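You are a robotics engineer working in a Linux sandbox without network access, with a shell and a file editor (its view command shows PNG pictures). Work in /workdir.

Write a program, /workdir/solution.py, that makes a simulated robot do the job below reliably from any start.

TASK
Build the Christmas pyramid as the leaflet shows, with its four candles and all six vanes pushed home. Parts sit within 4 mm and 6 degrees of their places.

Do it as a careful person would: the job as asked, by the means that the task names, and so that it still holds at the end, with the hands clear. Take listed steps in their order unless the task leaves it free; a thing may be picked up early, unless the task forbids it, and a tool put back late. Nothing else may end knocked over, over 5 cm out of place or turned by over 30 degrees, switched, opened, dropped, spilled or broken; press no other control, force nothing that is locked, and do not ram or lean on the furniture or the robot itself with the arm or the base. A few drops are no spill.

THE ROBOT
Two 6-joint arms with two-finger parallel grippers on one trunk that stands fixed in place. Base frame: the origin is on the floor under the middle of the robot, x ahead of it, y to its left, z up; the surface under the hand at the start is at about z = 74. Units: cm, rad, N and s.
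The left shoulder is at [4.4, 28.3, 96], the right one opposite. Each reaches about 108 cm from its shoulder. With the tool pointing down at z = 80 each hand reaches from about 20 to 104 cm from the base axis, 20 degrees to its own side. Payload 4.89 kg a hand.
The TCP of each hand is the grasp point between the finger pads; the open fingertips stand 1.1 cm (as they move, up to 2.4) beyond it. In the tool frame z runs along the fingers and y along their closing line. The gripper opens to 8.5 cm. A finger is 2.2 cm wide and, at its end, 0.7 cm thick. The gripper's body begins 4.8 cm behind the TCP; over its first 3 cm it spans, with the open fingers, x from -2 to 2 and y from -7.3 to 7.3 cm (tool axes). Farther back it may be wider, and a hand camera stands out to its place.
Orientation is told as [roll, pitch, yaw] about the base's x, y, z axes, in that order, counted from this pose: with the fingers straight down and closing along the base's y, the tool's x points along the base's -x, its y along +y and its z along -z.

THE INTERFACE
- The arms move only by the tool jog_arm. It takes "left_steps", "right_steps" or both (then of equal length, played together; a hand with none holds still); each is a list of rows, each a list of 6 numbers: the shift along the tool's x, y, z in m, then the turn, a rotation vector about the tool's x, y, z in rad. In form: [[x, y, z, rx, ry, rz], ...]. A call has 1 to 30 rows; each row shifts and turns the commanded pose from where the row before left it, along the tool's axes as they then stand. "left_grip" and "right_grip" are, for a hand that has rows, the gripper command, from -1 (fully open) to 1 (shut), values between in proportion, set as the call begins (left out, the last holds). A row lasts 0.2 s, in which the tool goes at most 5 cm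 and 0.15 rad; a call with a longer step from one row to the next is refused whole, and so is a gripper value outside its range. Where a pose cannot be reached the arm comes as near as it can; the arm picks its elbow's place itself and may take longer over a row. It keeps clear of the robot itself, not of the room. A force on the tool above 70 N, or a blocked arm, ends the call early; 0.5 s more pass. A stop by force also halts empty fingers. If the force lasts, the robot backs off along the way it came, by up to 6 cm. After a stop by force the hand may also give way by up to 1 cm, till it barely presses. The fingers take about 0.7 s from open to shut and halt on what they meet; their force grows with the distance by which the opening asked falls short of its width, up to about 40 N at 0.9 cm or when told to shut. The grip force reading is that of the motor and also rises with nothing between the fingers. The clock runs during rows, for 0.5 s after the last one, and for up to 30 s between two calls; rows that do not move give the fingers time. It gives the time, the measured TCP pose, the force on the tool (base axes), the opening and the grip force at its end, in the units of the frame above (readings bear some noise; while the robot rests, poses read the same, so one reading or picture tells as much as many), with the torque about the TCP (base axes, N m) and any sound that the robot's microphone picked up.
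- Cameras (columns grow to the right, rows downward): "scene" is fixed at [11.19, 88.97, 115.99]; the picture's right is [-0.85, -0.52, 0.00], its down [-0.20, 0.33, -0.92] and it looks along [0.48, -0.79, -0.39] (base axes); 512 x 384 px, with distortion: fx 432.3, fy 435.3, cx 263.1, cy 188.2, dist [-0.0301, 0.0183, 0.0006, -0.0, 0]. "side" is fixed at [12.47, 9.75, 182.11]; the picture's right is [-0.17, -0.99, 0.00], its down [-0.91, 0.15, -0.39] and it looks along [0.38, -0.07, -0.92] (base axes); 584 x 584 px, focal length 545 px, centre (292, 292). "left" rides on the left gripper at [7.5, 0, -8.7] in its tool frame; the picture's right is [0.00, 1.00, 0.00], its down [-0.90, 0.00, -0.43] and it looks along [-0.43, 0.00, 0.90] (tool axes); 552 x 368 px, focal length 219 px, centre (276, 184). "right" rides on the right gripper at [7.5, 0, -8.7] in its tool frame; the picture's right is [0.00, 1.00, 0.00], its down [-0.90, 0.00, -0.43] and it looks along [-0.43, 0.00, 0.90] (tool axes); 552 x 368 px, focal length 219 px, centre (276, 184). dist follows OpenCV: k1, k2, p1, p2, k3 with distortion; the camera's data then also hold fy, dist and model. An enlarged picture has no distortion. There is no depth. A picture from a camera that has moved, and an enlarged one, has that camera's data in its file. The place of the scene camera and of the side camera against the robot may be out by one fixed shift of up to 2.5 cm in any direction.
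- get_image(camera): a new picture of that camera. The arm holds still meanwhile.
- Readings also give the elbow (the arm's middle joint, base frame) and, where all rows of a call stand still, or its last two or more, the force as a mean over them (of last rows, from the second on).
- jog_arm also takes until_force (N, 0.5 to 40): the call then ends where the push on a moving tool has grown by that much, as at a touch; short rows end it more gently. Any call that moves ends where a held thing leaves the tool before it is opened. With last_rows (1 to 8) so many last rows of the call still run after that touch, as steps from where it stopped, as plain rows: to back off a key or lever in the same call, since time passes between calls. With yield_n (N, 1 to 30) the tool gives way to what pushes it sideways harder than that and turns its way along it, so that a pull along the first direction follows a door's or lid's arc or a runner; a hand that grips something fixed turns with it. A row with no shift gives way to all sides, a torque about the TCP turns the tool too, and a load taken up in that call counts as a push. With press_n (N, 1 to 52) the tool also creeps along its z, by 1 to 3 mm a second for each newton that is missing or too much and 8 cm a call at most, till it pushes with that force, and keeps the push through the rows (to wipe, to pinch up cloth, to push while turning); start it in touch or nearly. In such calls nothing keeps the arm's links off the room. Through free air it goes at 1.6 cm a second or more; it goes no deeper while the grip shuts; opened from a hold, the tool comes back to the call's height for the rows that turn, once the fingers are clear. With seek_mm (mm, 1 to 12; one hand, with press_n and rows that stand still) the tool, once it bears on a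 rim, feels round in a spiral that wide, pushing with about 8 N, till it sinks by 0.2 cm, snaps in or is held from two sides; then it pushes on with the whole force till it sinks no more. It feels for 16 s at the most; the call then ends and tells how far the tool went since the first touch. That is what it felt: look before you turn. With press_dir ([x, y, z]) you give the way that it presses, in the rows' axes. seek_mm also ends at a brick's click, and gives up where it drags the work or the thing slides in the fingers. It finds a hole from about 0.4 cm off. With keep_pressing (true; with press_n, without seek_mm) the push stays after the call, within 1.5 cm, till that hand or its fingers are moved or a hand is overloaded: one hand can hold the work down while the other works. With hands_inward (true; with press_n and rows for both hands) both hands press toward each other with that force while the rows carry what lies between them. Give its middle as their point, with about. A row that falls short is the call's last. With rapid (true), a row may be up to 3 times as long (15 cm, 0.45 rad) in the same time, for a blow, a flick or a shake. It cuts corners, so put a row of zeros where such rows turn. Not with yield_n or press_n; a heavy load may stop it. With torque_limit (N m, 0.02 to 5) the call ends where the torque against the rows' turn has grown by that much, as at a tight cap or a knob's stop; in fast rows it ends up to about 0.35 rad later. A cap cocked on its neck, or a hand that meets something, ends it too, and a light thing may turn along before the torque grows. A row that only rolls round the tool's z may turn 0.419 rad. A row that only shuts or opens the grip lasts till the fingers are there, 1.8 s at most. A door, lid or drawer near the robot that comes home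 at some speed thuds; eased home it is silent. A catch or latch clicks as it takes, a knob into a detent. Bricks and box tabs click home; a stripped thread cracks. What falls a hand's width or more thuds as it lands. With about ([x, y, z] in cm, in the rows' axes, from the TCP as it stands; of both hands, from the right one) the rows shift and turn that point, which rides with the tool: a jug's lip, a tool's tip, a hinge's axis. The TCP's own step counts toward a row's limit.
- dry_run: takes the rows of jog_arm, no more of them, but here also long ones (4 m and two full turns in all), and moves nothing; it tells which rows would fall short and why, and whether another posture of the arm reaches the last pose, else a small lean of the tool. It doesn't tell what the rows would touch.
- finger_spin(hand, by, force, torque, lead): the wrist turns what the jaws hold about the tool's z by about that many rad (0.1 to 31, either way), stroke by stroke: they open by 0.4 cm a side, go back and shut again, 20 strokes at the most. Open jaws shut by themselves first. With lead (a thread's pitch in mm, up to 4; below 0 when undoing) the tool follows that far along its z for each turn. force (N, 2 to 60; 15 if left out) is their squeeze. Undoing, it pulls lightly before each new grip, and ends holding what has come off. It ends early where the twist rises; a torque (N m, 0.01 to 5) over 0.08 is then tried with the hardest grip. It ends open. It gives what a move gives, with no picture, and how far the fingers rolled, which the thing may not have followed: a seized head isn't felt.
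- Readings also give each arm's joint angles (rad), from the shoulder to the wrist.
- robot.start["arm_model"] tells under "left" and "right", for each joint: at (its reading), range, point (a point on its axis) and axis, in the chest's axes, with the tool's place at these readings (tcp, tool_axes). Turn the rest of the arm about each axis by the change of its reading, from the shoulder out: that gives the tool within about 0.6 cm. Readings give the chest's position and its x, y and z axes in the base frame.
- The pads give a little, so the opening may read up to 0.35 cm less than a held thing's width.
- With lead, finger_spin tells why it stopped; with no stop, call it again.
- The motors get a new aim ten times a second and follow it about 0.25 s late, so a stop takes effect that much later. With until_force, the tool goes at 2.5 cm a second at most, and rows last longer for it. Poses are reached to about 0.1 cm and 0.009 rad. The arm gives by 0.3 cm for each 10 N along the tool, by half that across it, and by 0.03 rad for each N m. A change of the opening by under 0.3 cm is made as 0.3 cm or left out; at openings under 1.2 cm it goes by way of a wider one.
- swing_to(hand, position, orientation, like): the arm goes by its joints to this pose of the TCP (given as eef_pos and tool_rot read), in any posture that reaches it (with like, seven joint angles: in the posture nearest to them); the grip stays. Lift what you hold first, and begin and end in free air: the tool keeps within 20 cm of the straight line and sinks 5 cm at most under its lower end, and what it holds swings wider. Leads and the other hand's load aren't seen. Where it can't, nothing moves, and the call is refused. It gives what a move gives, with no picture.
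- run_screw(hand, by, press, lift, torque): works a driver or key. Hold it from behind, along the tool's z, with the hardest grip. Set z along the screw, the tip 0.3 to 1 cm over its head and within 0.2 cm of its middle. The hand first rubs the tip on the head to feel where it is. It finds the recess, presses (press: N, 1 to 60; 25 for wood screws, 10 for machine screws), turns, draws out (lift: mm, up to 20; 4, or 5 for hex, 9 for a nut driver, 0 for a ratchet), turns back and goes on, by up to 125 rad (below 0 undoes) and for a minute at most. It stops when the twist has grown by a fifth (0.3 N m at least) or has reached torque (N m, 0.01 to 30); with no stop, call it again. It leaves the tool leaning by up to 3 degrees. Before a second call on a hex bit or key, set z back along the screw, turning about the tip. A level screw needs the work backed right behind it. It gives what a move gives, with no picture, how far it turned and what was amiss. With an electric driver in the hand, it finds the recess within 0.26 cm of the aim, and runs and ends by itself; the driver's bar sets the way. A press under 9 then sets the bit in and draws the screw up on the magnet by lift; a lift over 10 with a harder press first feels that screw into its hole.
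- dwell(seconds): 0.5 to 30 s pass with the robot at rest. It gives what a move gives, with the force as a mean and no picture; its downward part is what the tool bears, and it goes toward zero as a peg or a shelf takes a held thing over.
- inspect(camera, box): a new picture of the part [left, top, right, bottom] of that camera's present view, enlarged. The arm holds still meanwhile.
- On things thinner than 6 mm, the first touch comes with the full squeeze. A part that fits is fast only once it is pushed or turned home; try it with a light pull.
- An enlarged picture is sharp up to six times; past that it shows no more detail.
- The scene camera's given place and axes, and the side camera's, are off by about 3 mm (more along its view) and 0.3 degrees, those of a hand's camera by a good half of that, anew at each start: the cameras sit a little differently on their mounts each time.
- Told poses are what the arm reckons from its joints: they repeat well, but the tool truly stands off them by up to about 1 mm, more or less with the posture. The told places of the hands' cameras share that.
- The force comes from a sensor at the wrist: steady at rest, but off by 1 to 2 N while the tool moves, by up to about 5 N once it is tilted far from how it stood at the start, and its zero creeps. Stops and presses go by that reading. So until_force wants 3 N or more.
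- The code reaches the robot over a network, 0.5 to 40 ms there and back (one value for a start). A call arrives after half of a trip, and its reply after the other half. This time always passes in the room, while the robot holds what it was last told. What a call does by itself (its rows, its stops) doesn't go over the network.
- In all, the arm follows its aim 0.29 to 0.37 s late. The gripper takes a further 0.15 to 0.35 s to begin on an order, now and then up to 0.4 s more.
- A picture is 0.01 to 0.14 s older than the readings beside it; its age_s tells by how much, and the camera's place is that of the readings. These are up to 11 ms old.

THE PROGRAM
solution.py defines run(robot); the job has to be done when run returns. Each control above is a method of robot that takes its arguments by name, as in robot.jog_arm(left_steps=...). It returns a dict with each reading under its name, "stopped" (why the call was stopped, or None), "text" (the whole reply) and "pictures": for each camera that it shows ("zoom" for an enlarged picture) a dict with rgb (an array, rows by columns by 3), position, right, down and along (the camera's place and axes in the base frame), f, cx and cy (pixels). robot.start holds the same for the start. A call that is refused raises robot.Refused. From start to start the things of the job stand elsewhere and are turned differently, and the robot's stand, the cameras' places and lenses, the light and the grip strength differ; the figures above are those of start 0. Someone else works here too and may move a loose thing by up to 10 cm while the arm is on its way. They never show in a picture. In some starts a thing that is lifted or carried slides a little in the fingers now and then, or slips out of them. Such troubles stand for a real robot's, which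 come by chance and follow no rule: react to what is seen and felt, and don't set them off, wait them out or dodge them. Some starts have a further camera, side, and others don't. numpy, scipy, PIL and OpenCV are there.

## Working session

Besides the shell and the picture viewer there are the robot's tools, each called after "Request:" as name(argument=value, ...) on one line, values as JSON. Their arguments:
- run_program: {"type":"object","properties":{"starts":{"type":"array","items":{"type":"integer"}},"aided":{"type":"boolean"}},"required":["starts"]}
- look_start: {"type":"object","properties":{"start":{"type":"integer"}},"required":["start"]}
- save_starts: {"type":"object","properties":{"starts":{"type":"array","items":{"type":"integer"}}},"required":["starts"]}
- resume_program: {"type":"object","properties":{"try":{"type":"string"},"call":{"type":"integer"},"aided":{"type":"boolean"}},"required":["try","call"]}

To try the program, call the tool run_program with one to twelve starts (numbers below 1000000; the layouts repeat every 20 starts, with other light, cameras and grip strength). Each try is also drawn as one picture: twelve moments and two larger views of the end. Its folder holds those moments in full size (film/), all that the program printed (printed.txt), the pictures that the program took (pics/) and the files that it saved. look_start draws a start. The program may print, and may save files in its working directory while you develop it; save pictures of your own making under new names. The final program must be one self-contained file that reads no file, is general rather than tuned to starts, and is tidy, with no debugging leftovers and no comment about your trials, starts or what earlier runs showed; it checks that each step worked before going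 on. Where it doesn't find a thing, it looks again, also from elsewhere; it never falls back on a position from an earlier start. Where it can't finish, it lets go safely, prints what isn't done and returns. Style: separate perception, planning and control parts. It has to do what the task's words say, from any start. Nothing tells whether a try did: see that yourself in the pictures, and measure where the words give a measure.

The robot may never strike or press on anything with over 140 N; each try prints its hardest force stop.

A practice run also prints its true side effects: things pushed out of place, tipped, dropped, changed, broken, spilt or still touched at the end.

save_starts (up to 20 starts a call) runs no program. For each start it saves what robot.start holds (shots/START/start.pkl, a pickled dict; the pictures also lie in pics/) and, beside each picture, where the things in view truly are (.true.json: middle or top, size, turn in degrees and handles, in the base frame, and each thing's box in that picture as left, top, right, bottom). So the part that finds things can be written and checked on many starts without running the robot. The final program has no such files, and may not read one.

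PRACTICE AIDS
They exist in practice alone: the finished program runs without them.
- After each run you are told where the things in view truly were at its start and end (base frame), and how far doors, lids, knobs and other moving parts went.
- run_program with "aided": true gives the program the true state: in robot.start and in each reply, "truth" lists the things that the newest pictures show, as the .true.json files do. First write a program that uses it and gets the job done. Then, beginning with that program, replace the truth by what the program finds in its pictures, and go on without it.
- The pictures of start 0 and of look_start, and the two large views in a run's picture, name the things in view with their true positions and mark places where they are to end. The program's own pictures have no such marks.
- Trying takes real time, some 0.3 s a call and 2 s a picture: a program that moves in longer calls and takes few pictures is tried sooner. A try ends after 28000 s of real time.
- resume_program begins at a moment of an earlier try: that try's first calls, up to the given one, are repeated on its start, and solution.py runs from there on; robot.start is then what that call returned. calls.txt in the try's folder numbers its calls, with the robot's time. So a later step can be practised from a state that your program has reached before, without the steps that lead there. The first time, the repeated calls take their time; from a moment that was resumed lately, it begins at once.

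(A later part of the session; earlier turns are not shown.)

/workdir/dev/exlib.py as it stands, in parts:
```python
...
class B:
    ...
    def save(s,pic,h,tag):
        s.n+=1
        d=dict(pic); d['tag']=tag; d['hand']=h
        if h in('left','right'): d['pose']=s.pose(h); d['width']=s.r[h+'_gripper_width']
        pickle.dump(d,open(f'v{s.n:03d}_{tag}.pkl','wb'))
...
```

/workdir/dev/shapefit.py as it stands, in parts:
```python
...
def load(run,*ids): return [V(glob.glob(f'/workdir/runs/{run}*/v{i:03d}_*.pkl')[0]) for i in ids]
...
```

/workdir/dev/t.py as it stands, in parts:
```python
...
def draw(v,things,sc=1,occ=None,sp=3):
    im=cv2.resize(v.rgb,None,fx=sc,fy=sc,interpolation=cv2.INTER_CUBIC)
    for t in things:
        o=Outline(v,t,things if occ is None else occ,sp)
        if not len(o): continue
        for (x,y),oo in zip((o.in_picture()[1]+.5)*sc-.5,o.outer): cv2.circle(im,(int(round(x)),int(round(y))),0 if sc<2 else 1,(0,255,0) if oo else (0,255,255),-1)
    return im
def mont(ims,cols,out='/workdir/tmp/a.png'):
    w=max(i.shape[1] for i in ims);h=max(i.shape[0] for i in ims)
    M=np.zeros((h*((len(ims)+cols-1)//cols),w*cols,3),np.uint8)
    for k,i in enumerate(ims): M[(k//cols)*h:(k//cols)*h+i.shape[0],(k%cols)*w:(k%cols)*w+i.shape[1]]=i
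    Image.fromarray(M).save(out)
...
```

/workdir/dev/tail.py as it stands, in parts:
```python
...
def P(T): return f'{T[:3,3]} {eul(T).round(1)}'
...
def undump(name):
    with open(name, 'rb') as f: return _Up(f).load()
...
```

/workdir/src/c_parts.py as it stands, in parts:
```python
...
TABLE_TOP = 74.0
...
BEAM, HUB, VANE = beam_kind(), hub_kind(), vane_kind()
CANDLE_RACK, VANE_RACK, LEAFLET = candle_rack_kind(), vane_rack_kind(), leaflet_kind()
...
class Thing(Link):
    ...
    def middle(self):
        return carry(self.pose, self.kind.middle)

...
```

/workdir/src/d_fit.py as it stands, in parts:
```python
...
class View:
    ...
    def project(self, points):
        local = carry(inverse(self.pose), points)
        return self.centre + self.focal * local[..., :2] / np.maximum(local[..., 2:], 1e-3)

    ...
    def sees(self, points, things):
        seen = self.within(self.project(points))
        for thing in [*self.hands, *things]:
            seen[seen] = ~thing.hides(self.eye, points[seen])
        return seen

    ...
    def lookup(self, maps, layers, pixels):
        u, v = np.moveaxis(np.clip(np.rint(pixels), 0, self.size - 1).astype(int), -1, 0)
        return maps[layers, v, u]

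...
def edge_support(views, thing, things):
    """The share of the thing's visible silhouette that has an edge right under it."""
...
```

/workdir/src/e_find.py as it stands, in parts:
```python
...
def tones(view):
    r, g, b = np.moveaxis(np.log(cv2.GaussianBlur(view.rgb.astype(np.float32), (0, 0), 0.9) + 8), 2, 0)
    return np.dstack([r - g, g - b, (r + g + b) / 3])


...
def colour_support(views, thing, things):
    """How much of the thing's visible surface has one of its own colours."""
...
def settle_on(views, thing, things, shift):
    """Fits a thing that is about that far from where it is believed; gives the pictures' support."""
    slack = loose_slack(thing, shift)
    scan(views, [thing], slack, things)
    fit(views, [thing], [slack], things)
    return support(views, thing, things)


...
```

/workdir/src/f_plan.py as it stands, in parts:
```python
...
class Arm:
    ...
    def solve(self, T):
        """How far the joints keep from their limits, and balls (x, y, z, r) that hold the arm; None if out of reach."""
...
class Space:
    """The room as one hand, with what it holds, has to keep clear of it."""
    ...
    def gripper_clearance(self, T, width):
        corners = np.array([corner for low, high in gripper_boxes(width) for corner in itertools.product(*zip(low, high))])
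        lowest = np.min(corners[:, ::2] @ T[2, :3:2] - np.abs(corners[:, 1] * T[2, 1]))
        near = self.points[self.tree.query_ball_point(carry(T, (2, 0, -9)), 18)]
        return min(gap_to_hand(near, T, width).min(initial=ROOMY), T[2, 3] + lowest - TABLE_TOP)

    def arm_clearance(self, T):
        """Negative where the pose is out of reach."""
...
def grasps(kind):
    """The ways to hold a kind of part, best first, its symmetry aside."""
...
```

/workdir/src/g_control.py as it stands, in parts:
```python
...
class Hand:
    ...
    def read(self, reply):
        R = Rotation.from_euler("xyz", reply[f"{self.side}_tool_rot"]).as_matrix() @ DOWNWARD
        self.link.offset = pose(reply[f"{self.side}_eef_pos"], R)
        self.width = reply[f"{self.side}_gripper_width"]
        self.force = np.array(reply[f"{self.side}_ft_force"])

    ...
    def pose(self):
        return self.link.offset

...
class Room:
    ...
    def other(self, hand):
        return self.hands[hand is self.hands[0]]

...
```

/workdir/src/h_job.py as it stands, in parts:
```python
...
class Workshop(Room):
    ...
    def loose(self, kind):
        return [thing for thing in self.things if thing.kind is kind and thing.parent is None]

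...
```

```bash
cd /workdir; grep "^\[26[78] .*short\|^\[310 .*short" runs/025_start2/log.txt | grep -o "left_joint.*left_elbow[^|]*\|[^|]*short[^|]*\|[^|]*fall[^|]*" | cut -c1-200; grep "TROUBLE" runs/025_start2/log.txt | tail -4 | cut -c1-200; cat > tmp/q.py <<'E'
exec(open('/workdir/dev/t.py').read())
f=sorted(glob.glob('runs/025_start4/ck_*'))[8]; print(f)
b,_=undump(f)
hand=b.hands[0]; a=hand.arm
print('foot',a.foot,'side',a.sideways,a.upper,a.fore,a.hand,a.wrist,'\n',a.limits)
part,=b.loose(BEAM); print(P(part.pose))
sp=Space(b,hand,[part],b.other(hand).home)
for g in grasps(BEAM):
  for tw in BEAM.twins:
    T=part.pose@tw@g.tool
    if T[2,2]>0: continue
    out=[]
    for up in (0,3,6):
      U=T@pose((0,0,-up)); s=a.solve(U)
      out.append((s and round(s[0],2), round(sp.arm_clearance(U),1), round(sp.gripper_clearance(U,g.opening),1)))
    print(P(T),out)
E
python tmp/q.py
```

```text
[267 471s]   [short] left [ 0.58  -1.016 -0.114] [-0.2 -0.2  8.5] time: 470.8 
left_joint angles: [0.164, -0.415, 0.0, 2.773, 2.424, 1.56, 1.286] | left_elbow: [-11.01, 44.1, 134.89] 
 left hand out of reach, approached as far as the arm can: row 8 (row 8: the arm would meet the robot's body; short by 0.7 cm and 0.087 rad) 
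[268 473s]   [short] left [ 0.577 -1.026 -0.113] [-0.3 -0.2  8.5] time: 473.3 
left_joint angles: [0.164, -0.415, 0.0, 2.773, 2.424, 1.562, 1.285] | left_elbow: [-11.01, 44.1, 134.89] 
[310 566s]   [short] left [ 0.034 -1.347 -1.415] [ 0.9 -0.5  4.4] time: 566.1 
left_joint angles: [0.141, -0.501, 0.0, 2.775, 2.375, 1.56, 1.337] | left_elbow: [-14.29, 44.21, 133.31] 
 left hand out of reach, approached as far as the arm can: row 2 (row 2: the arm would meet the robot's body; short by 0.7 cm and 0.017 rad) 
[440 803s] TROUBLE the vane can't be lined up with its seat 
[486 1018s] TROUBLE the right hand finds no free way ('left', '[ 38.49 -27.78  88.81] [-179.9   32.7  160.1]', '->', '[ 42.  33. 113.] [180.   0. 180.]')
[642 1343s] TROUBLE there is no vane that a hand can take to its place ('left', '[ 38.49 -27.78  88.81] [-179.9   32.7  160.1]', '->', '[ 38.  42. 113.] [180.  -3. 180.]')
[735 1555s] TROUBLE the vane can't be lined up with its seat 
runs/025_start4/ck_0277.pkl
foot [ 6.   42.01 95.99] side [  0.    -13.8   -13.8    -0.703  -0.699 -13.398 -13.405] 42.501895034047 39.20191425624465 24.204353999999995 9.999413445558986 
 [[-2.967  2.967]
 [-1.658  1.955]
 [ 0.035  2.862]
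 [-1.152  4.765]
 [-2.967  2.967]
 [-3.054  3.054]]
[23.111 39.856 74.674] [  5.2  -0.4 101.3]
[23.292 39.879 76.665] [174.8   0.4 -78.7] [(None, -4.0, np.float64(0.2)), (None, -4.0, np.float64(3.2)), (None, -4.0, np.float64(4.0))]
[23.292 39.879 76.665] [-174.8   -0.4  101.3] [(None, -4.0, np.float64(0.2)), (None, -4.0, np.float64(3.2)), (None, -4.0, np.float64(4.0))]
[23.329 39.883 77.064] [174.8   0.4 -78.7] [(None, -4.0, np.float64(0.6)), (None, -4.0, np.float64(3.6)), (None, -4.0, np.float64(4.0))]
[23.329 39.883 77.064] [-174.8   -0.4  101.3] [(None, -4.0, np.float64(0.6)), (None, -4.0, np.float64(3.6)), (None, -4.0, np.float64(4.0))]
[23.185 40.386 76.601] [174.6 -14.5 -77.3] [(None, -4.0, np.float64(-0.1)), (None, -4.0, np.float64(2.8)), (None, -4.0, np.float64(4.0))]
[23.388 39.37  76.594] [-174.6  -15.3   99.9] [(None, -4.0, np.float64(-0.1)), (None, -4.0, np.float64(2.8)), (np.float64(0.06), np.float64(5.3), np.float64(4.0))]
[23.388 39.37  76.594] [174.6  15.3 -80.1] [(None, -4.0, np.float64(-0.1)), (None, -4.0, np.float64(2.8)), (np.float64(0.06), np.float64(5.3), np.float64(4.0))]
[23.185 40.386 76.601] [-174.6   14.5  102.7] [(None, -4.0, np.float64(-0.1)), (None, -4.0, np.float64(2.8)), (None, -4.0, np.float64(4.0))]
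[23.2   40.491 76.987] [174.6 -14.5 -77.3] [(None, -4.0, np.float64(0.3)), (None, -4.0, np.float64(3.2)), (None, -4.0, np.float64(4.0))]
[23.443 39.273 76.978] [-174.6  -15.3   99.9] [(None, -4.0, np.float64(0.3)), (None, -4.0, np.float64(3.2)), (np.float64(0.07), np.float64(5.4), np.float64(4.0))]
[23.443 39.273 76.978] [174.6  15.3 -80.1] [(None, -4.0, np.float64(0.3)), (None, -4.0, np.float64(3.2)), (np.float64(0.07), np.float64(5.4), np.float64(4.0))]
[23.2   40.491 76.987] [-174.6   14.5  102.7] [(None, -4.0, np.float64(0.3)), (None, -4.0, np.float64(3.2)), (None, -4.0, np.float64(4.0))]
[23.072 40.856 76.405] [174.  -29.5 -75.7] [(None, -4.0, np.float64(-0.3)), (None, -4.0, np.float64(2.3)), (np.float64(0.06), np.float64(-3.5), np.float64(4.0))]
[23.464 38.895 76.392] [-173.9  -30.3   98.3] [(None, -4.0, np.float64(-0.3)), (np.float64(0.1), np.float64(5.5), np.float64(2.2)), (np.float64(0.17), np.float64(7.0), np.float64(4.0))]
[23.464 38.895 76.392] [173.9  30.3 -81.7] [(None, -4.0, np.float64(-0.3)), (np.float64(0.1), np.float64(5.5), np.float64(2.2)), (np.float64(0.17), np.float64(7.0), np.float64(4.0))]
[23.072 40.856 76.405] [-174.    29.5  104.3] [(None, -4.0, np.float64(-0.3)), (None, -4.0, np.float64(2.3)), (np.float64(0.06), np.float64(-1.1), np.float64(4.0))]
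[23.064 41.056 76.752] [174.  -29.5 -75.7] [(None, -4.0, np.float64(0.0)), (None, -4.0, np.float64(2.6)), (np.float64(0.07), np.float64(-3.5), np.float64(4.0))]
[23.535 38.703 76.735] [-173.9  -30.3   98.3] [(np.float64(0.05), np.float64(4.2), np.float64(-0.0)), (np.float64(0.11), np.float64(5.7), np.float64(2.6)), (np.float64(0.18), np.float64(7.3), np.float64(4.0))]
[23.535 38.703 76.735] [173.9  30.3 -81.7] [(np.float64(0.05), np.float64(4.2), np.float64(-0.0)), (np.float64(0.11), np.float64(5.7), np.float64(2.6)), (np.float64(0.18), np.float64(7.3), np.float64(4.0))]
[23.064 41.056 76.752] [-174.    29.5  104.3] [(None, -4.0, np.float64(0.0)), (None, -4.0, np.float64(2.6)), (np.float64(0.07), np.float64(-1.1), np.float64(4.0))]
```

```bash
cd /workdir; sed -n '/^\[42[0-9] /,$p' runs/025_start2/log.txt | grep -v "fit base\|fit vane 2\|drawn" | cut -c1-175 | head -64; grep -h "drawn" runs/025*/log.txt | cut -d' ' -f6- | tr '\n' ' '
```

```text
[422 778s]   meas vane sup 0.99 0.84 seat [-0.17 -0.09  0.05] [ 0.7 -0.5  0.9] part [0.09 0.02 0.08] [ 0.3 -0.8  0.9] 
[428 789s]   insert vane CAUGHT [0 0 0]  2.41(-0.04,-0.03):0.0 1.57(0.02,0.04):2.1 3.27
[430 791s]   fit vane 1 0.7 [-0.09 -0.03 -0.09] [-0.6  0.8 -0.8]
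[433 795s]   meas vane sup 0.87 0.82 seat [-0.18  0.26  0.06] [2.4 0.3 5.7] part [0.09 0.03 0.09] [ 0.9 -0.7  1. ] 
[437 799s]   meas vane sup 0.99 0.89 seat [-0.22 -0.4   0.05] [-1.4  0.2 -5.9] part [ 0.01 -0.    0.01] [0.1 0.2 0.1] 
[440 803s]   meas vane sup 0.88 0.84 seat [-0.2   0.38  0.09] [3.1 0.3 7.8] part [-0.01  0.01 -0.01] [ 0.1 -0.3 -0.1] 
[440 803s] TROUBLE the vane can't be lined up with its seat 
[452 819s] stock 8 missing ['vane rack', 'vane'] base:[44.8 -7.1 75.7]/0.67 candle rack:[47.1 21.5 75. ]/0.74 leaflet:[73.3 -1.6 87.1]/0.73 vane:[ 48.8 -32.3  78. ]/0.76 vane:
[454 838s]   closer vane [ 57.1 -43.5  77.9] 1
[456 841s]   closer vane [ 41.9 -32.2  76.5] 1
[456 841s] stock 10 missing ['vane rack', 'vane'] base:[44.8 -7.1 75.7]/0.67 candle rack:[47.1 21.5 75. ]/0.74 leaflet:[73.3 -1.6 87.1]/0.71 vane:[ 41.6 -33.1  78.1]/0.68 vane
[468 875s] stock 18 missing ['vane rack', 'vane'] base:[44.8 -7.1 75.7]/0.7 candle rack:[47.1 21.5 74.9]/0.7 leaflet:[73.2 -1.6 87.2]/0.56 vane:[ 48.8 -32.5  78. ]/0.7 vane:[ 
[470 907s]   closer vane [ 57.2 -43.7  78. ] 1
[470 907s] stock 19 missing ['vane rack', 'vane'] base:[44.8 -7.1 75.7]/0.69 candle rack:[47.1 21.5 74.9]/0.7 leaflet:[73.2 -1.6 87.2]/0.55 vane:[ 48.8 -32.5  78. ]/0.64 vane:
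[482 949s] stock 27 missing ['vane rack', 'vane'] base:[44.8 -7.1 75.7]/0.66 candle rack:[47.1 21.5 75. ]/0.7 leaflet:[73.1 -1.6 87.3]/0.68 vane:[ 41.6 -33.1  78.1]/0.76 vane:
[484 983s]   closer vane [ 48.8 -32.5  78. ] 1
[484 983s] stock 28 missing ['vane rack', 'vane'] base:[44.8 -7.1 75.7]/0.66 candle rack:[47.1 21.5 75. ]/0.7 leaflet:[73.1 -1.6 87.3]/0.68 vane:[ 48.8 -32.4  78. ]/0.64 vane:
[486 1018s]   fit vane 1 0.75 [-0.09 -0.01 -0.1 ] [-1.4  0.7 -1.2]
[486 1018s] TROUBLE the right hand finds no free way ('left', '[ 38.49 -27.78  88.81] [-179.9   32.7  160.1]', '->', '[ 42.  33. 113.] [180.   0. 180.]')
[495 1035s] stock 6 missing ['vane rack', 'vane'] base:[44.8 -7.1 75.7]/0.78 candle rack:[47.1 21.5 75. ]/0.97 leaflet:[73.3 -1.6 87.1]/0.83 vane:[ 48.8 -32.3  77.9]/0.7 vane:
[507 1060s] stock 14 missing ['vane rack', 'vane'] base:[44.7 -7.1 75.7]/0.76 candle rack:[47.1 21.5 74.9]/0.81 leaflet:[73.2 -1.6 87.2]/0.59 vane:[ 48.8 -32.3  77.8]/0.68 van
[519 1097s] stock 22 missing ['vane rack', 'vane'] base:[44.8 -7.1 75.7]/0.68 candle rack:[47.1 21.5 75. ]/0.77 leaflet:[73.1 -1.7 87.4]/0.72 vane:[ 41.7 -33.   77.8]/0.69 van
[521 1132s]   fit vane 1 0.72 [ 0.   -0.03 -0.  ] [-1.   0.5  0.3]
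[525 1142s]   meas vane sup 0.99 0.91 seat [-0.06 -0.53 -0.03] [-3.3  0.9 -9.9] part [0.05 0.02 0.05] [ 2.  -0.8  1.1] 
[528 1147s]   meas vane sup 0.98 0.9 seat [ 0.02  0.01 -0.03] [-0.2  1.   0.1] part [0.02 0.01 0.02] [ 0.4  0.1 -0.2] 
[543 1171s]   insert vane OK [0 0 0]  2.41(0.06,0.04):0.0 1.54(-0.01,-0.03):0.7 1.13:0.3 0.48:0.2 0.04:0.4 -0.01:0.2 -0.20:1.7
[547 1175s]   meas vane sup 0.93 0.94 seat [-0.    0.14 -0.01] [0.8 1.5 2.4] part [ 0.02 -0.16 -0.02] [-1.   1.5 -4. ] SEATED
[547 1175s] CHOOSE vane right [ 41.7 -33.   77.8] grasp [1.35 0.   2.  ] [180.   0.   0.] cpu 0.11
[550 1184s]   fit vane 1 0.83 [ 0.12 -0.07  0.16] [ 1.2 -1.  -0.6]
[564 1212s]   fit vane 1 0.81 [ 0.03 -0.   -0.11] [-0.5 -0.9  0.3]
[567 1216s]   meas vane sup 0.98 0.91 seat [-0.07 -0.25  0.13] [-0.9 -1.7 -3.1] part [ 0.1  -0.03  0.1 ] [ 1.  -0.5 -1.4] 
[574 1230s]   insert vane CAUGHT [0 0 0]  2.42(0.08,-0.02):0.0 1.64(-0.04,0.03):-0.1 1.26! 3.27
[576 1232s]   fit vane 1 0.76 [-0.09  0.02 -0.09] [-0.5  0.4  1.3]
[579 1236s]   meas vane sup 0.98 0.94 seat [-0.13 -0.08  0.15] [ 0.3 -1.7  0.7] part [ 0.08 -0.02  0.08] [ 0.5 -0.3 -1.3] 
[596 1263s]   insert vane OK [0 0 0]  2.41(-0.06,-0.02):0.0 1.51(-0.03,0.01):0.5 1.10:0.3 0.48:0.6 0.02:-0.4 -0.06:-0.4 -0.16:-0.1 -0.34:1.6
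[600 1267s]   meas vane sup 0.93 0.97 seat [-0.14 -0.1   0.12] [-0.1 -0.2 -0.6] part [0.04 0.11 0.01] [0.7 1.4 2.7] SEATED
[600 1267s] CHOOSE vane right [ 48.8 -32.3  77.8] grasp [1.35 0.   2.  ] [180.   0.   0.] cpu 0.06
[602 1271s]   fit vane 1 0.79 [ 0.2  -0.1   0.04] [ 1.2 -1.4 -0.8]
[617 1306s]   fit vane 1 0.83 [-0.03 -0.01 -0.11] [-0.2 -0.9  0.2]
[621 1312s]   meas vane sup 0.97 0.81 seat [ 0.09  0.06 -0.01] [0.8 0.1 1.9] part [0.06 0.02 0.06] [ 0.5  0.6 -0.2] 
[638 1340s]   insert vane OK [0 0 0]  2.40(-0.04,0.04):0.0 1.60(-0.03,0.06):-0.1 1.11:0.2 0.50:-0.0 0.13:-0.4 -0.01:-0.4 -0.14:0.4 -0.30:1.2
[642 1343s]   meas vane sup 0.97 0.97 seat [ 0.08 -0.02 -0.05] [-0.1  1.7 -0.1] part [ 0.03  0.   -0.01] [-0.1  1.6  1. ] SEATED
[642 1343s] TROUBLE there is no vane that a hand can take to its place ('left', '[ 38.49 -27.78  88.81] [-179.9   32.7  160.1]', '->', '[ 38.  42. 113.] [180.  -3. 180.]')
[654 1360s] stock 8 missing ['base', 'turntable', 'vane', 'beam', 'pillar', 'hub'] candle rack:[47.2 21.4 75. ]/0.7 vane rack:[ 44.9 -38.5  75.8]/0.64 leaflet:[73.3 -1.6 87.1]
[666 1397s] stock 16 missing [] base:[44.8 -7.1 75.7]/0.73 candle rack:[47.2 21.5 75. ]/0.73 vane rack:[ 44.9 -38.5  75.8]/0.64 leaflet:[73.2 -1.6 87.2]/0.65 vane:[ 57.1 -43.4
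[666 1397s] CHOOSE vane right [ 42.7 -44.7  78. ] grasp [1.35 0.   2.4 ] [180.   0.   0.] cpu 0.3
[668 1431s]   fit vane 1 0.95 [ 0.04  0.18 -0.03] [ 2.2 -1.1 -0.3]
[682 1460s]   fit vane 1 0.77 [ 0.01 -0.01 -0.08] [-0.1 -0.2  0.3]
[686 1468s]   meas vane sup 0.96 0.96 seat [-0.01  0.18  0.06] [-0.  -1.3  0.5] part [ 0.06 -0.02  0.04] [ 1.2  0.1 -1.4] 
[705 1498s]   insert vane OK [0 0 0]  2.38(0.02,0.01):0.0 1.56(-0.00,0.03):0.6 1.09:-0.1 0.44:-0.4 0.08:-0.4 -0.05:-0.8 -0.12:0.4 -0.25:0.7 -0.45:2.3
[709 1502s]   meas vane sup 0.96 0.91 seat [-0.01  0.27 -0.  ] [0.1 0.2 2.2] part [ 0.06 -0.04  0.02] [-0.2  1.7 -0.9] SEATED
[709 1502s] CHOOSE vane right [ 49.9 -44.   77.9] grasp [1.35 0.   2.4 ] [180.   0.   0.] cpu 0.2
[711 1508s]   fit vane 1 0.92 [0.09 0.15 0.07] [ 0.9 -0.5  0.3]
[726 1542s]   fit vane 1 0.73 [ 0.03  0.01 -0.06] [-0.1 -0.6  0.1]
[729 1546s]   meas vane sup 0.85 0.84 seat [-0.31  0.88  0.18] [ 5.5 -0.7 16.7] part [ 0.09 -0.01  0.07] [0.7 0.5 0.1] 
[732 1552s]   meas vane sup 0.86 0.83 seat [-0.14 -0.17  0.13] [-1.5 -0.7 -4.8] part [-0.01  0.01 -0.  ] [ 0.4  0.  -0.2] 
[735 1555s]   meas vane sup 0.82 0.82 seat [-0.14  0.42  0.16] [ 2.1 -0.7  6.1] part [0.01 0.   0.01] [-0.2  0.   0.1] 
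[735 1555s] TROUBLE the vane can't be lined up with its seat 
[747 1571s] stock 8 missing ['vane rack'] base:[44.8 -7.1 75.7]/0.63 candle rack:[47.1 21.4 75. ]/0.75 leaflet:[73.3 -1.6 87.2]/0.73 vane:[ 57.  -43.6  78. ]/0.49
[749 1595s]   closer vane [ 57.  -43.6  78. ] 1
[749 1595s] stock 9 missing ['vane rack'] base:[44.8 -7.1 75.7]/0.63 candle rack:[47.1 21.4 75. ]/0.75 leaflet:[73.3 -1.6 87.1]/0.73 vane:[ 57.1 -43.7  77.9]/0.53
[761 1630s] stock 17 missing ['vane rack'] base:[44.8 -7.1 75.7]/0.72 candle rack:[47.1 21.5 75. ]/0.73 leaflet:[73.1 -1.6 87.3]/0.54 vane:[ 57.1 -43.7  77.9]/0.57
[763 1664s]   closer vane [ 57.1 -43.7  77.9] 1
[763 1664s] stock 18 missing [] base:[44.8 -7.1 75.7]/0.72 candle rack:[47.1 21.5 75. ]/0.73 vane rack:[ 45.1 -38.7  75.9]/0.49 leaflet:[73.1 -1.6 87.3]/0.54 vane:[ 57.2 -43.4
[-1.8, 0.6, 1.2] [-3.8, 0.7, 0.6] [-1.3, 1.2, 1.2] [-2.2, -0.1, 0.6] [-0.8, 0.6, 0.5] [-2.9, -0.2, 0.1] [-0.8, 0.3, 0.6] [-1.1, 0.1, 0.5] [2.5, -3.2, -1.0, 0.5] [-0.5, 1.3, 1.2] [-2.4, -0.5, 1.4] [-0.6, 0.4, 0.1] [-2.5, 0.4, 0.8] [-1.6, 0.2, 0.8] [-2.4, 0.5, 0.8] [-2.8, 0.9, 1.0] [2.2, 3.8, -3.4, 0.1, 0.5] [-2.7, 0.6, 0.5] 
```

```bash
cd /workdir; python - <<'E'
from PIL import Image
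import glob
a=[Image.open(glob.glob(p)[0]) for p in ('runs/025_start2/o0433_meas*','runs/025_start2/o0729_meas*')]
s=Image.open(glob.glob('runs/025_start2/o0452_surv*')[0]); a.append(s.crop((1104,0,2208,736)))
M=Image.new('RGB',(max(i.width for i in a),sum(i.height for i in a))); y=0
for i in a: M.paste(i,(0,y)); y+=i.height
M.save('tmp/a.png'); print(M.size)
E
```

```text
(1104, 1472)
```

View /workdir/tmp/a.png

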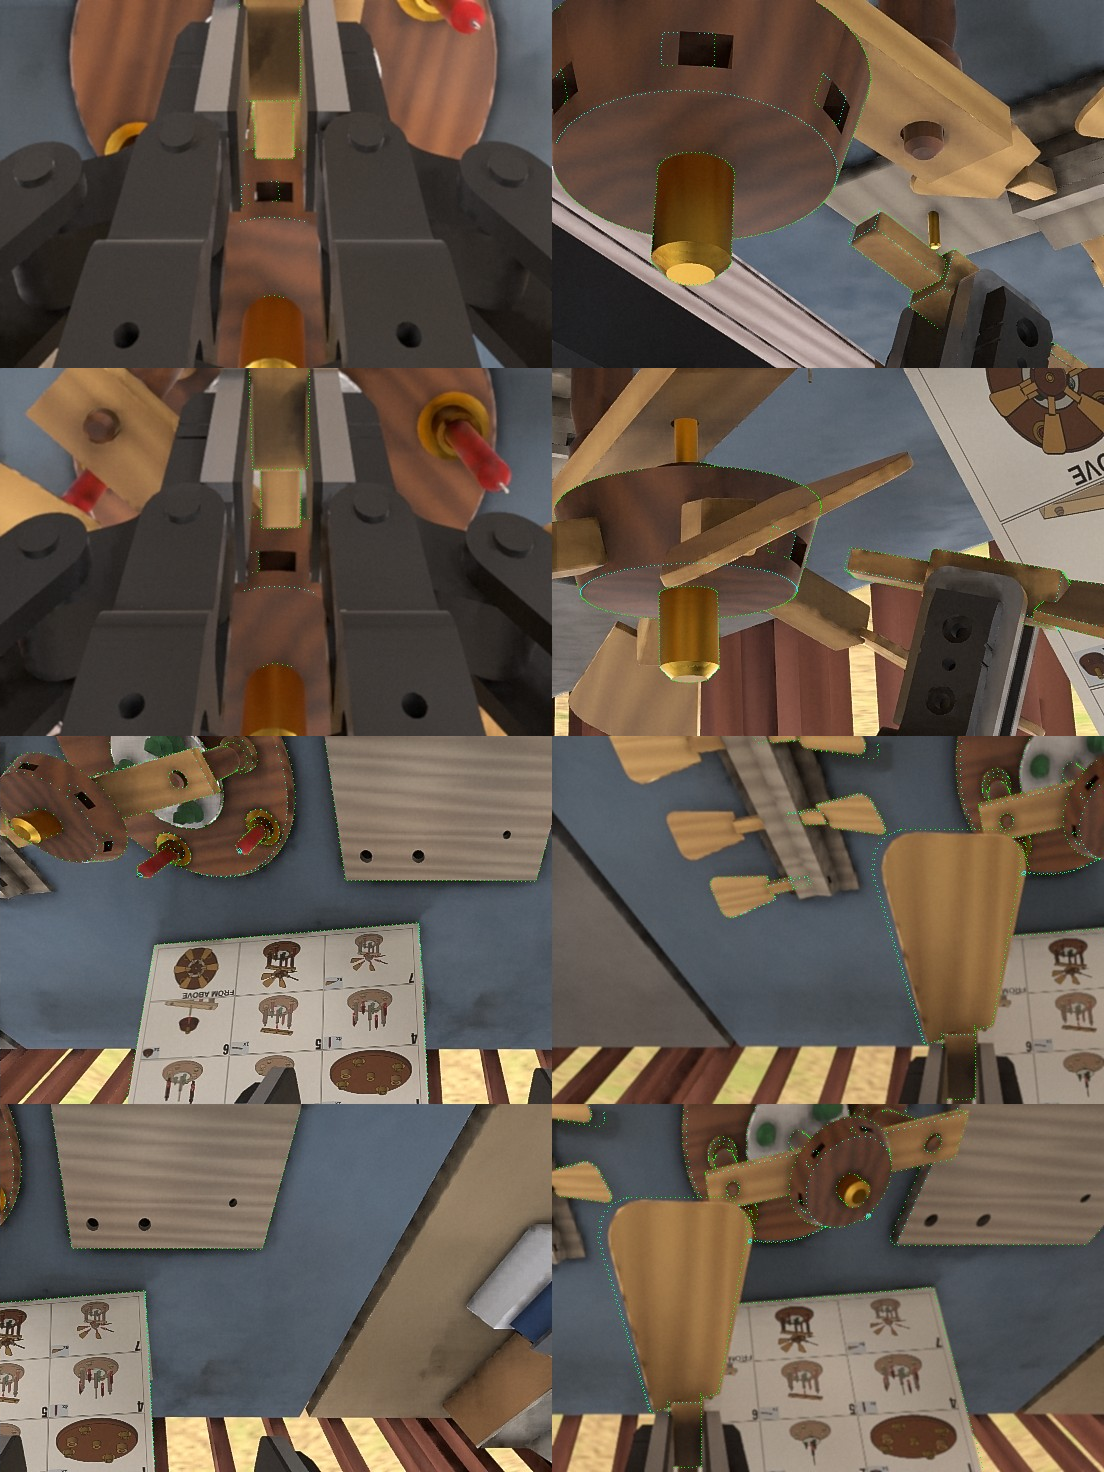

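```bash
cd /workdir; cat > tmp/q.py <<'E'
exec(open('/workdir/dev/t.py').read())
v0,t0=undump(sorted(glob.glob('runs/025_start2/k*.pkl'))[0])
ref={t.kind.name:t for t in t0 if t.kind.flat}
for n in ('0022','0452','0495','0654','0747'):
    try: views,things=undump(f'runs/025_start2/k{n}.pkl')
    except Exception as e: continue
    out=[]
    for name in ('base','vane rack'):
        t=Thing(ref[name].kind,ref[name].pose); oth=[o for o in things if o.kind is not t.kind]
        settle_on(views,t,[],.6)
        out.append((name,t.middle.round(1),'bare',round(edge_support(views,t,[]),2),round(colour_support(views,t,[]),2),'occl',round(edge_support(views,t,oth),2),round(colour_support(views,t,oth),2),[round(float(colour_support([v],t,oth)),1) for v in views]))
    print(n); [print('  ',*o) for o in out]
    # table tone per view
    spots = np.array(list(itertools.product(np.arange(30, 80, 1.5), np.arange(-45, 55, 1.5), [TABLE_TOP])))
    r=[]
    for v in views:
        s=spots[v.sees(spots,things)]
        f=v.lookup(tones(v)[None],0,v.project(s)); r.append((np.median(f,0)-v.mount.table_tone).round(2))
    print('   tone',*r)
E
python tmp/q.py
```

```text
0022
   base [44.7 -7.1 75.7] bare 0.71 0.92 occl 0.71 0.92 [0.9, 0.0, 0.0, 0.9, 0.9, 0.8, 0.9, 0.9]
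   vane rack [ 44.9 -38.7  75.9] bare 0.54 0.56 occl 0.65 0.65 [0.0, 0.0, 0.6, 0.6, 0.4, 0.0, 0.7, 0.5]
   tone [-0.   -0.    0.14] [-0.01 -0.01  0.18] [-0.   -0.   -0.03] [0.   0.   0.01] [ 0.    0.01 -0.05] [ 0.01  0.   -0.03] [-0.    0.    0.02] [ 0.01  0.   -0.01]
0452
   base [44.8 -7.1 75.7] bare 0.46 0.76 occl 0.66 0.88 [0.9, 0.0, 0.0, 0.9, 0.9, 0.8, 0.8, 0.8]
   vane rack [ 45.  -38.7  75.8] bare 0.3 0.5 occl 0.32 0.51 [0.0, 0.0, 0.4, 0.4, 0.7, 0.0, 0.7, 0.7]
   tone [-0.   -0.   -0.04] [-0.01 -0.01  0.11] [0.06 0.05 0.04] [0.01 0.01 0.05] [0.   0.01 0.03] [0.01 0.   0.03] [0.   0.01 0.05] [ 0.01  0.   -0.01]
0495
   base [44.8 -7.1 75.7] bare 0.47 0.81 occl 0.79 0.88 [0.0, 0.8, 0.9, 0.8, 0.8, 0.8]
   vane rack [ 45.1 -38.6  75.9] bare 0.33 0.49 occl 0.34 0.5 [0.4, 0.4, 0.6, 0.0, 0.7, 0.7]
   tone [ 0.2   0.22 -0.04] [ 0.02  0.02 -0.04] [0.   0.   0.03] [ 0.01  0.   -0.04] [0.01 0.   0.1 ] [ 0.01  0.   -0.12]
0654
   base [44.8 -7.1 75.7] bare 0.44 0.77 occl 0.44 0.78 [0.7, 0.0, 0.0, 0.7, 0.8, 0.8, 0.8, 0.8]
   vane rack [ 44.9 -38.5  75.8] bare 0.61 0.7 occl 0.64 0.72 [0.0, 0.0, 0.7, 0.7, 0.5, 0.0, 0.8, 0.7]
   tone [ 0.01  0.01 -0.08] [-0.   -0.01  0.03] [-0.01 -0.01  0.06] [0.01 0.01 0.04] [0.01 0.01 0.03] [0.01 0.   0.01] [0.   0.   0.04] [ 0.01  0.01 -0.02]
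0747
   base [44.8 -7.1 75.7] bare 0.43 0.77 occl 0.63 0.89 [0.9, 0.0, 0.0, 0.9, 0.9, 0.8, 0.8, 0.8]
   vane rack [ 45.  -38.6  75.9] bare 0.35 0.54 occl 0.36 0.55 [0.0, 0.0, 0.5, 0.4, 0.6, 0.0, 0.7, 0.6]
   tone [ 0.   -0.   -0.02] [-0.   -0.01  0.06] [ 0.    0.   -0.03] [ 0.01  0.   -0.01] [0.01 0.01 0.04] [ 0.01  0.01 -0.01] [0.   0.   0.11] [ 0.01  0.   -0.02]
```

```bash
cd /workdir; cat > tmp/q.py <<'E'
exec(open('/workdir/dev/t.py').read())
v0,t0=undump(sorted(glob.glob('runs/025_start2/k*.pkl'))[0])
ims=[]
for n in ('0022','0452'):
    views,things=undump(f'runs/025_start2/k{n}.pkl')
    ts=[t for t in t0 if t.kind in (VANE_RACK,VANE)]
    for k in (2,3): ims.append(draw(views[k],ts,1,ts)); print(n,k,P(views[k].tool.offset),P(views[k].mount.offset))
mont(ims,2)
E
python tmp/q.py; sed -n 441,452p runs/025_start2/calls.txt | tr '\n' ';'
```

```text
0022 2 [ 37.99 -42.04 113.  ] [179.8  -3.1 180. ] [ 7.45   0.114 -8.488] [-25.3   0.1  90. ]
0022 3 [ 37.99 -42.04 113.  ] [179.8  -3.1 180. ] [ 7.45   0.114 -8.488] [-25.3   0.1  90. ]
0452 2 [ 37.96 -41.95 113.01] [-179.9   -3.1 -179.9] [ 7.45   0.114 -8.488] [-25.3   0.1  90. ]
0452 3 [ 37.96 -41.95 113.01] [-179.9   -3.1 -179.9] [ 7.45   0.114 -8.488] [-25.3   0.1  90. ]
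441 808.2 s jog_arm;442 808.2 s inspect;443 808.2 s inspect;444 813.1 s jog_arm;445 813.1 s inspect;446 813.1 s inspect;447 815.5 s jog_arm;448 815.5 s inspect;449 815.6 s inspect;450 818.6 s jog_arm;451 818.6 s inspect;452 818.6 s inspect;
```

View /workdir/tmp/a.png

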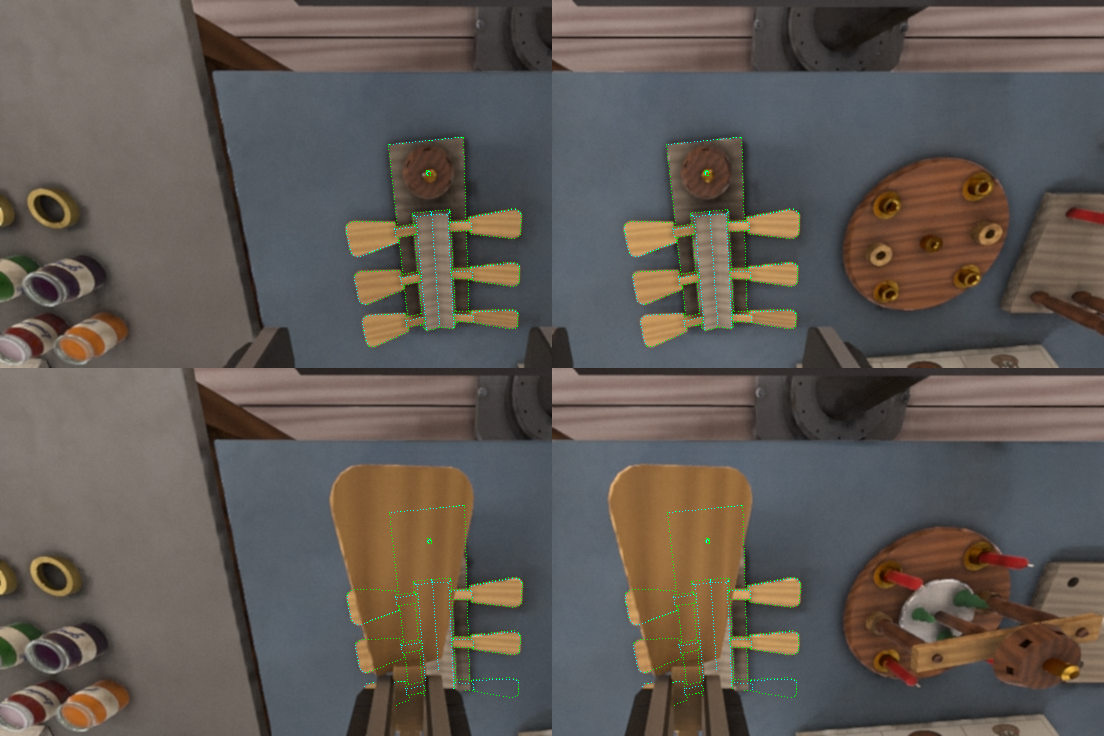

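```bash
cd /workdir; ls -d runs/*/ | sed 's/runs.//;s/_start/:/;s/\///' | tr '\n' ' '; echo; ls runs/*/k00*.pkl runs/*/ck_*.pkl 2>/dev/null | awk -F/ '{print $2}' | uniq | tr '\n' ' '; cat dev/t_stock.py; python - <<'E'
import json,glob
for f in glob.glob('/workdir/shots/4/pics/*.true.json')[:1]:
    print(json.load(open(f))['things'][:2])
E
du -sh runs
```

```text
002:0 003:0 004:0 005:2 006:0 007:0 007:10 007:12 007:13 007:4 007:9 008:0 009:0 010:0 011:0 012:0 013:0 014:0 015:0 016:0 017:0 018:0 019:0 020:0 020:1 021:1 022:0 022:1 023:0 023:1 024:0 024:1 025:2 025:3 025:4 025:5 
008_start0 010_start0 011_start0 013_start0 014_start0 017_start0 018_start0 020_start0 020_start1 024_start0 024_start1 025_start2 025_start3 025_start4 025_start5 exec(open('/workdir/dev/t.py').read())
_s=settle_on
def settle_on(views,thing,things,shift):
    r=_s(views,thing,things,shift); LOG.append(round(float(r),2)); return r
for d in sys.argv[1:]:
    b,_=undump(glob.glob(f'/workdir/runs/{d}*/ck_stock.pkl')[0]); tr=truth(int(glob.glob(f'/workdir/runs/{d}*')[0].split('start')[1])); things=[]
    for kind,n in STOCK:
        t=time.time(); LOG=[]
        f=search(b.survey,kind,n,things); things+=f
        err=[round(min([np.linalg.norm(x.middle-q['centre']) for q in tr if KN[q['name']] is kind],default=-1),2) for x in f]
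        print(d,kind.name,len(f),'/',n,[float(e) for e in err],LOG,round(time.time()-t,1))
    r=[t for t in things if t.kind is CANDLE_RACK][0]; print([(inverse(r.pose)@t.pose)[:3,3] for t in things if t.kind in(CANDLE,PILLAR)])
[{'name': 'pyramid base', 'centre': [44.1, 6.0, 75.7], 'size': [23.2, 23.2, 3.4], 'yaw': 90.0, 'tilt': 0, 'foot_top_z': [74.0, 77.4], 'box': [223, 216, 332, 322]}, {'name': 'pyramid turntable', 'centre': [55.0, 49.1, 82.3], 'size': [10.0, 9.8, 16.7], 'yaw': -110.0, 'tilt': 20, 'foot_top_z': [72.2, 92.3], 'box': [51, 155, 122, 210]}]
2.7G	runs
```

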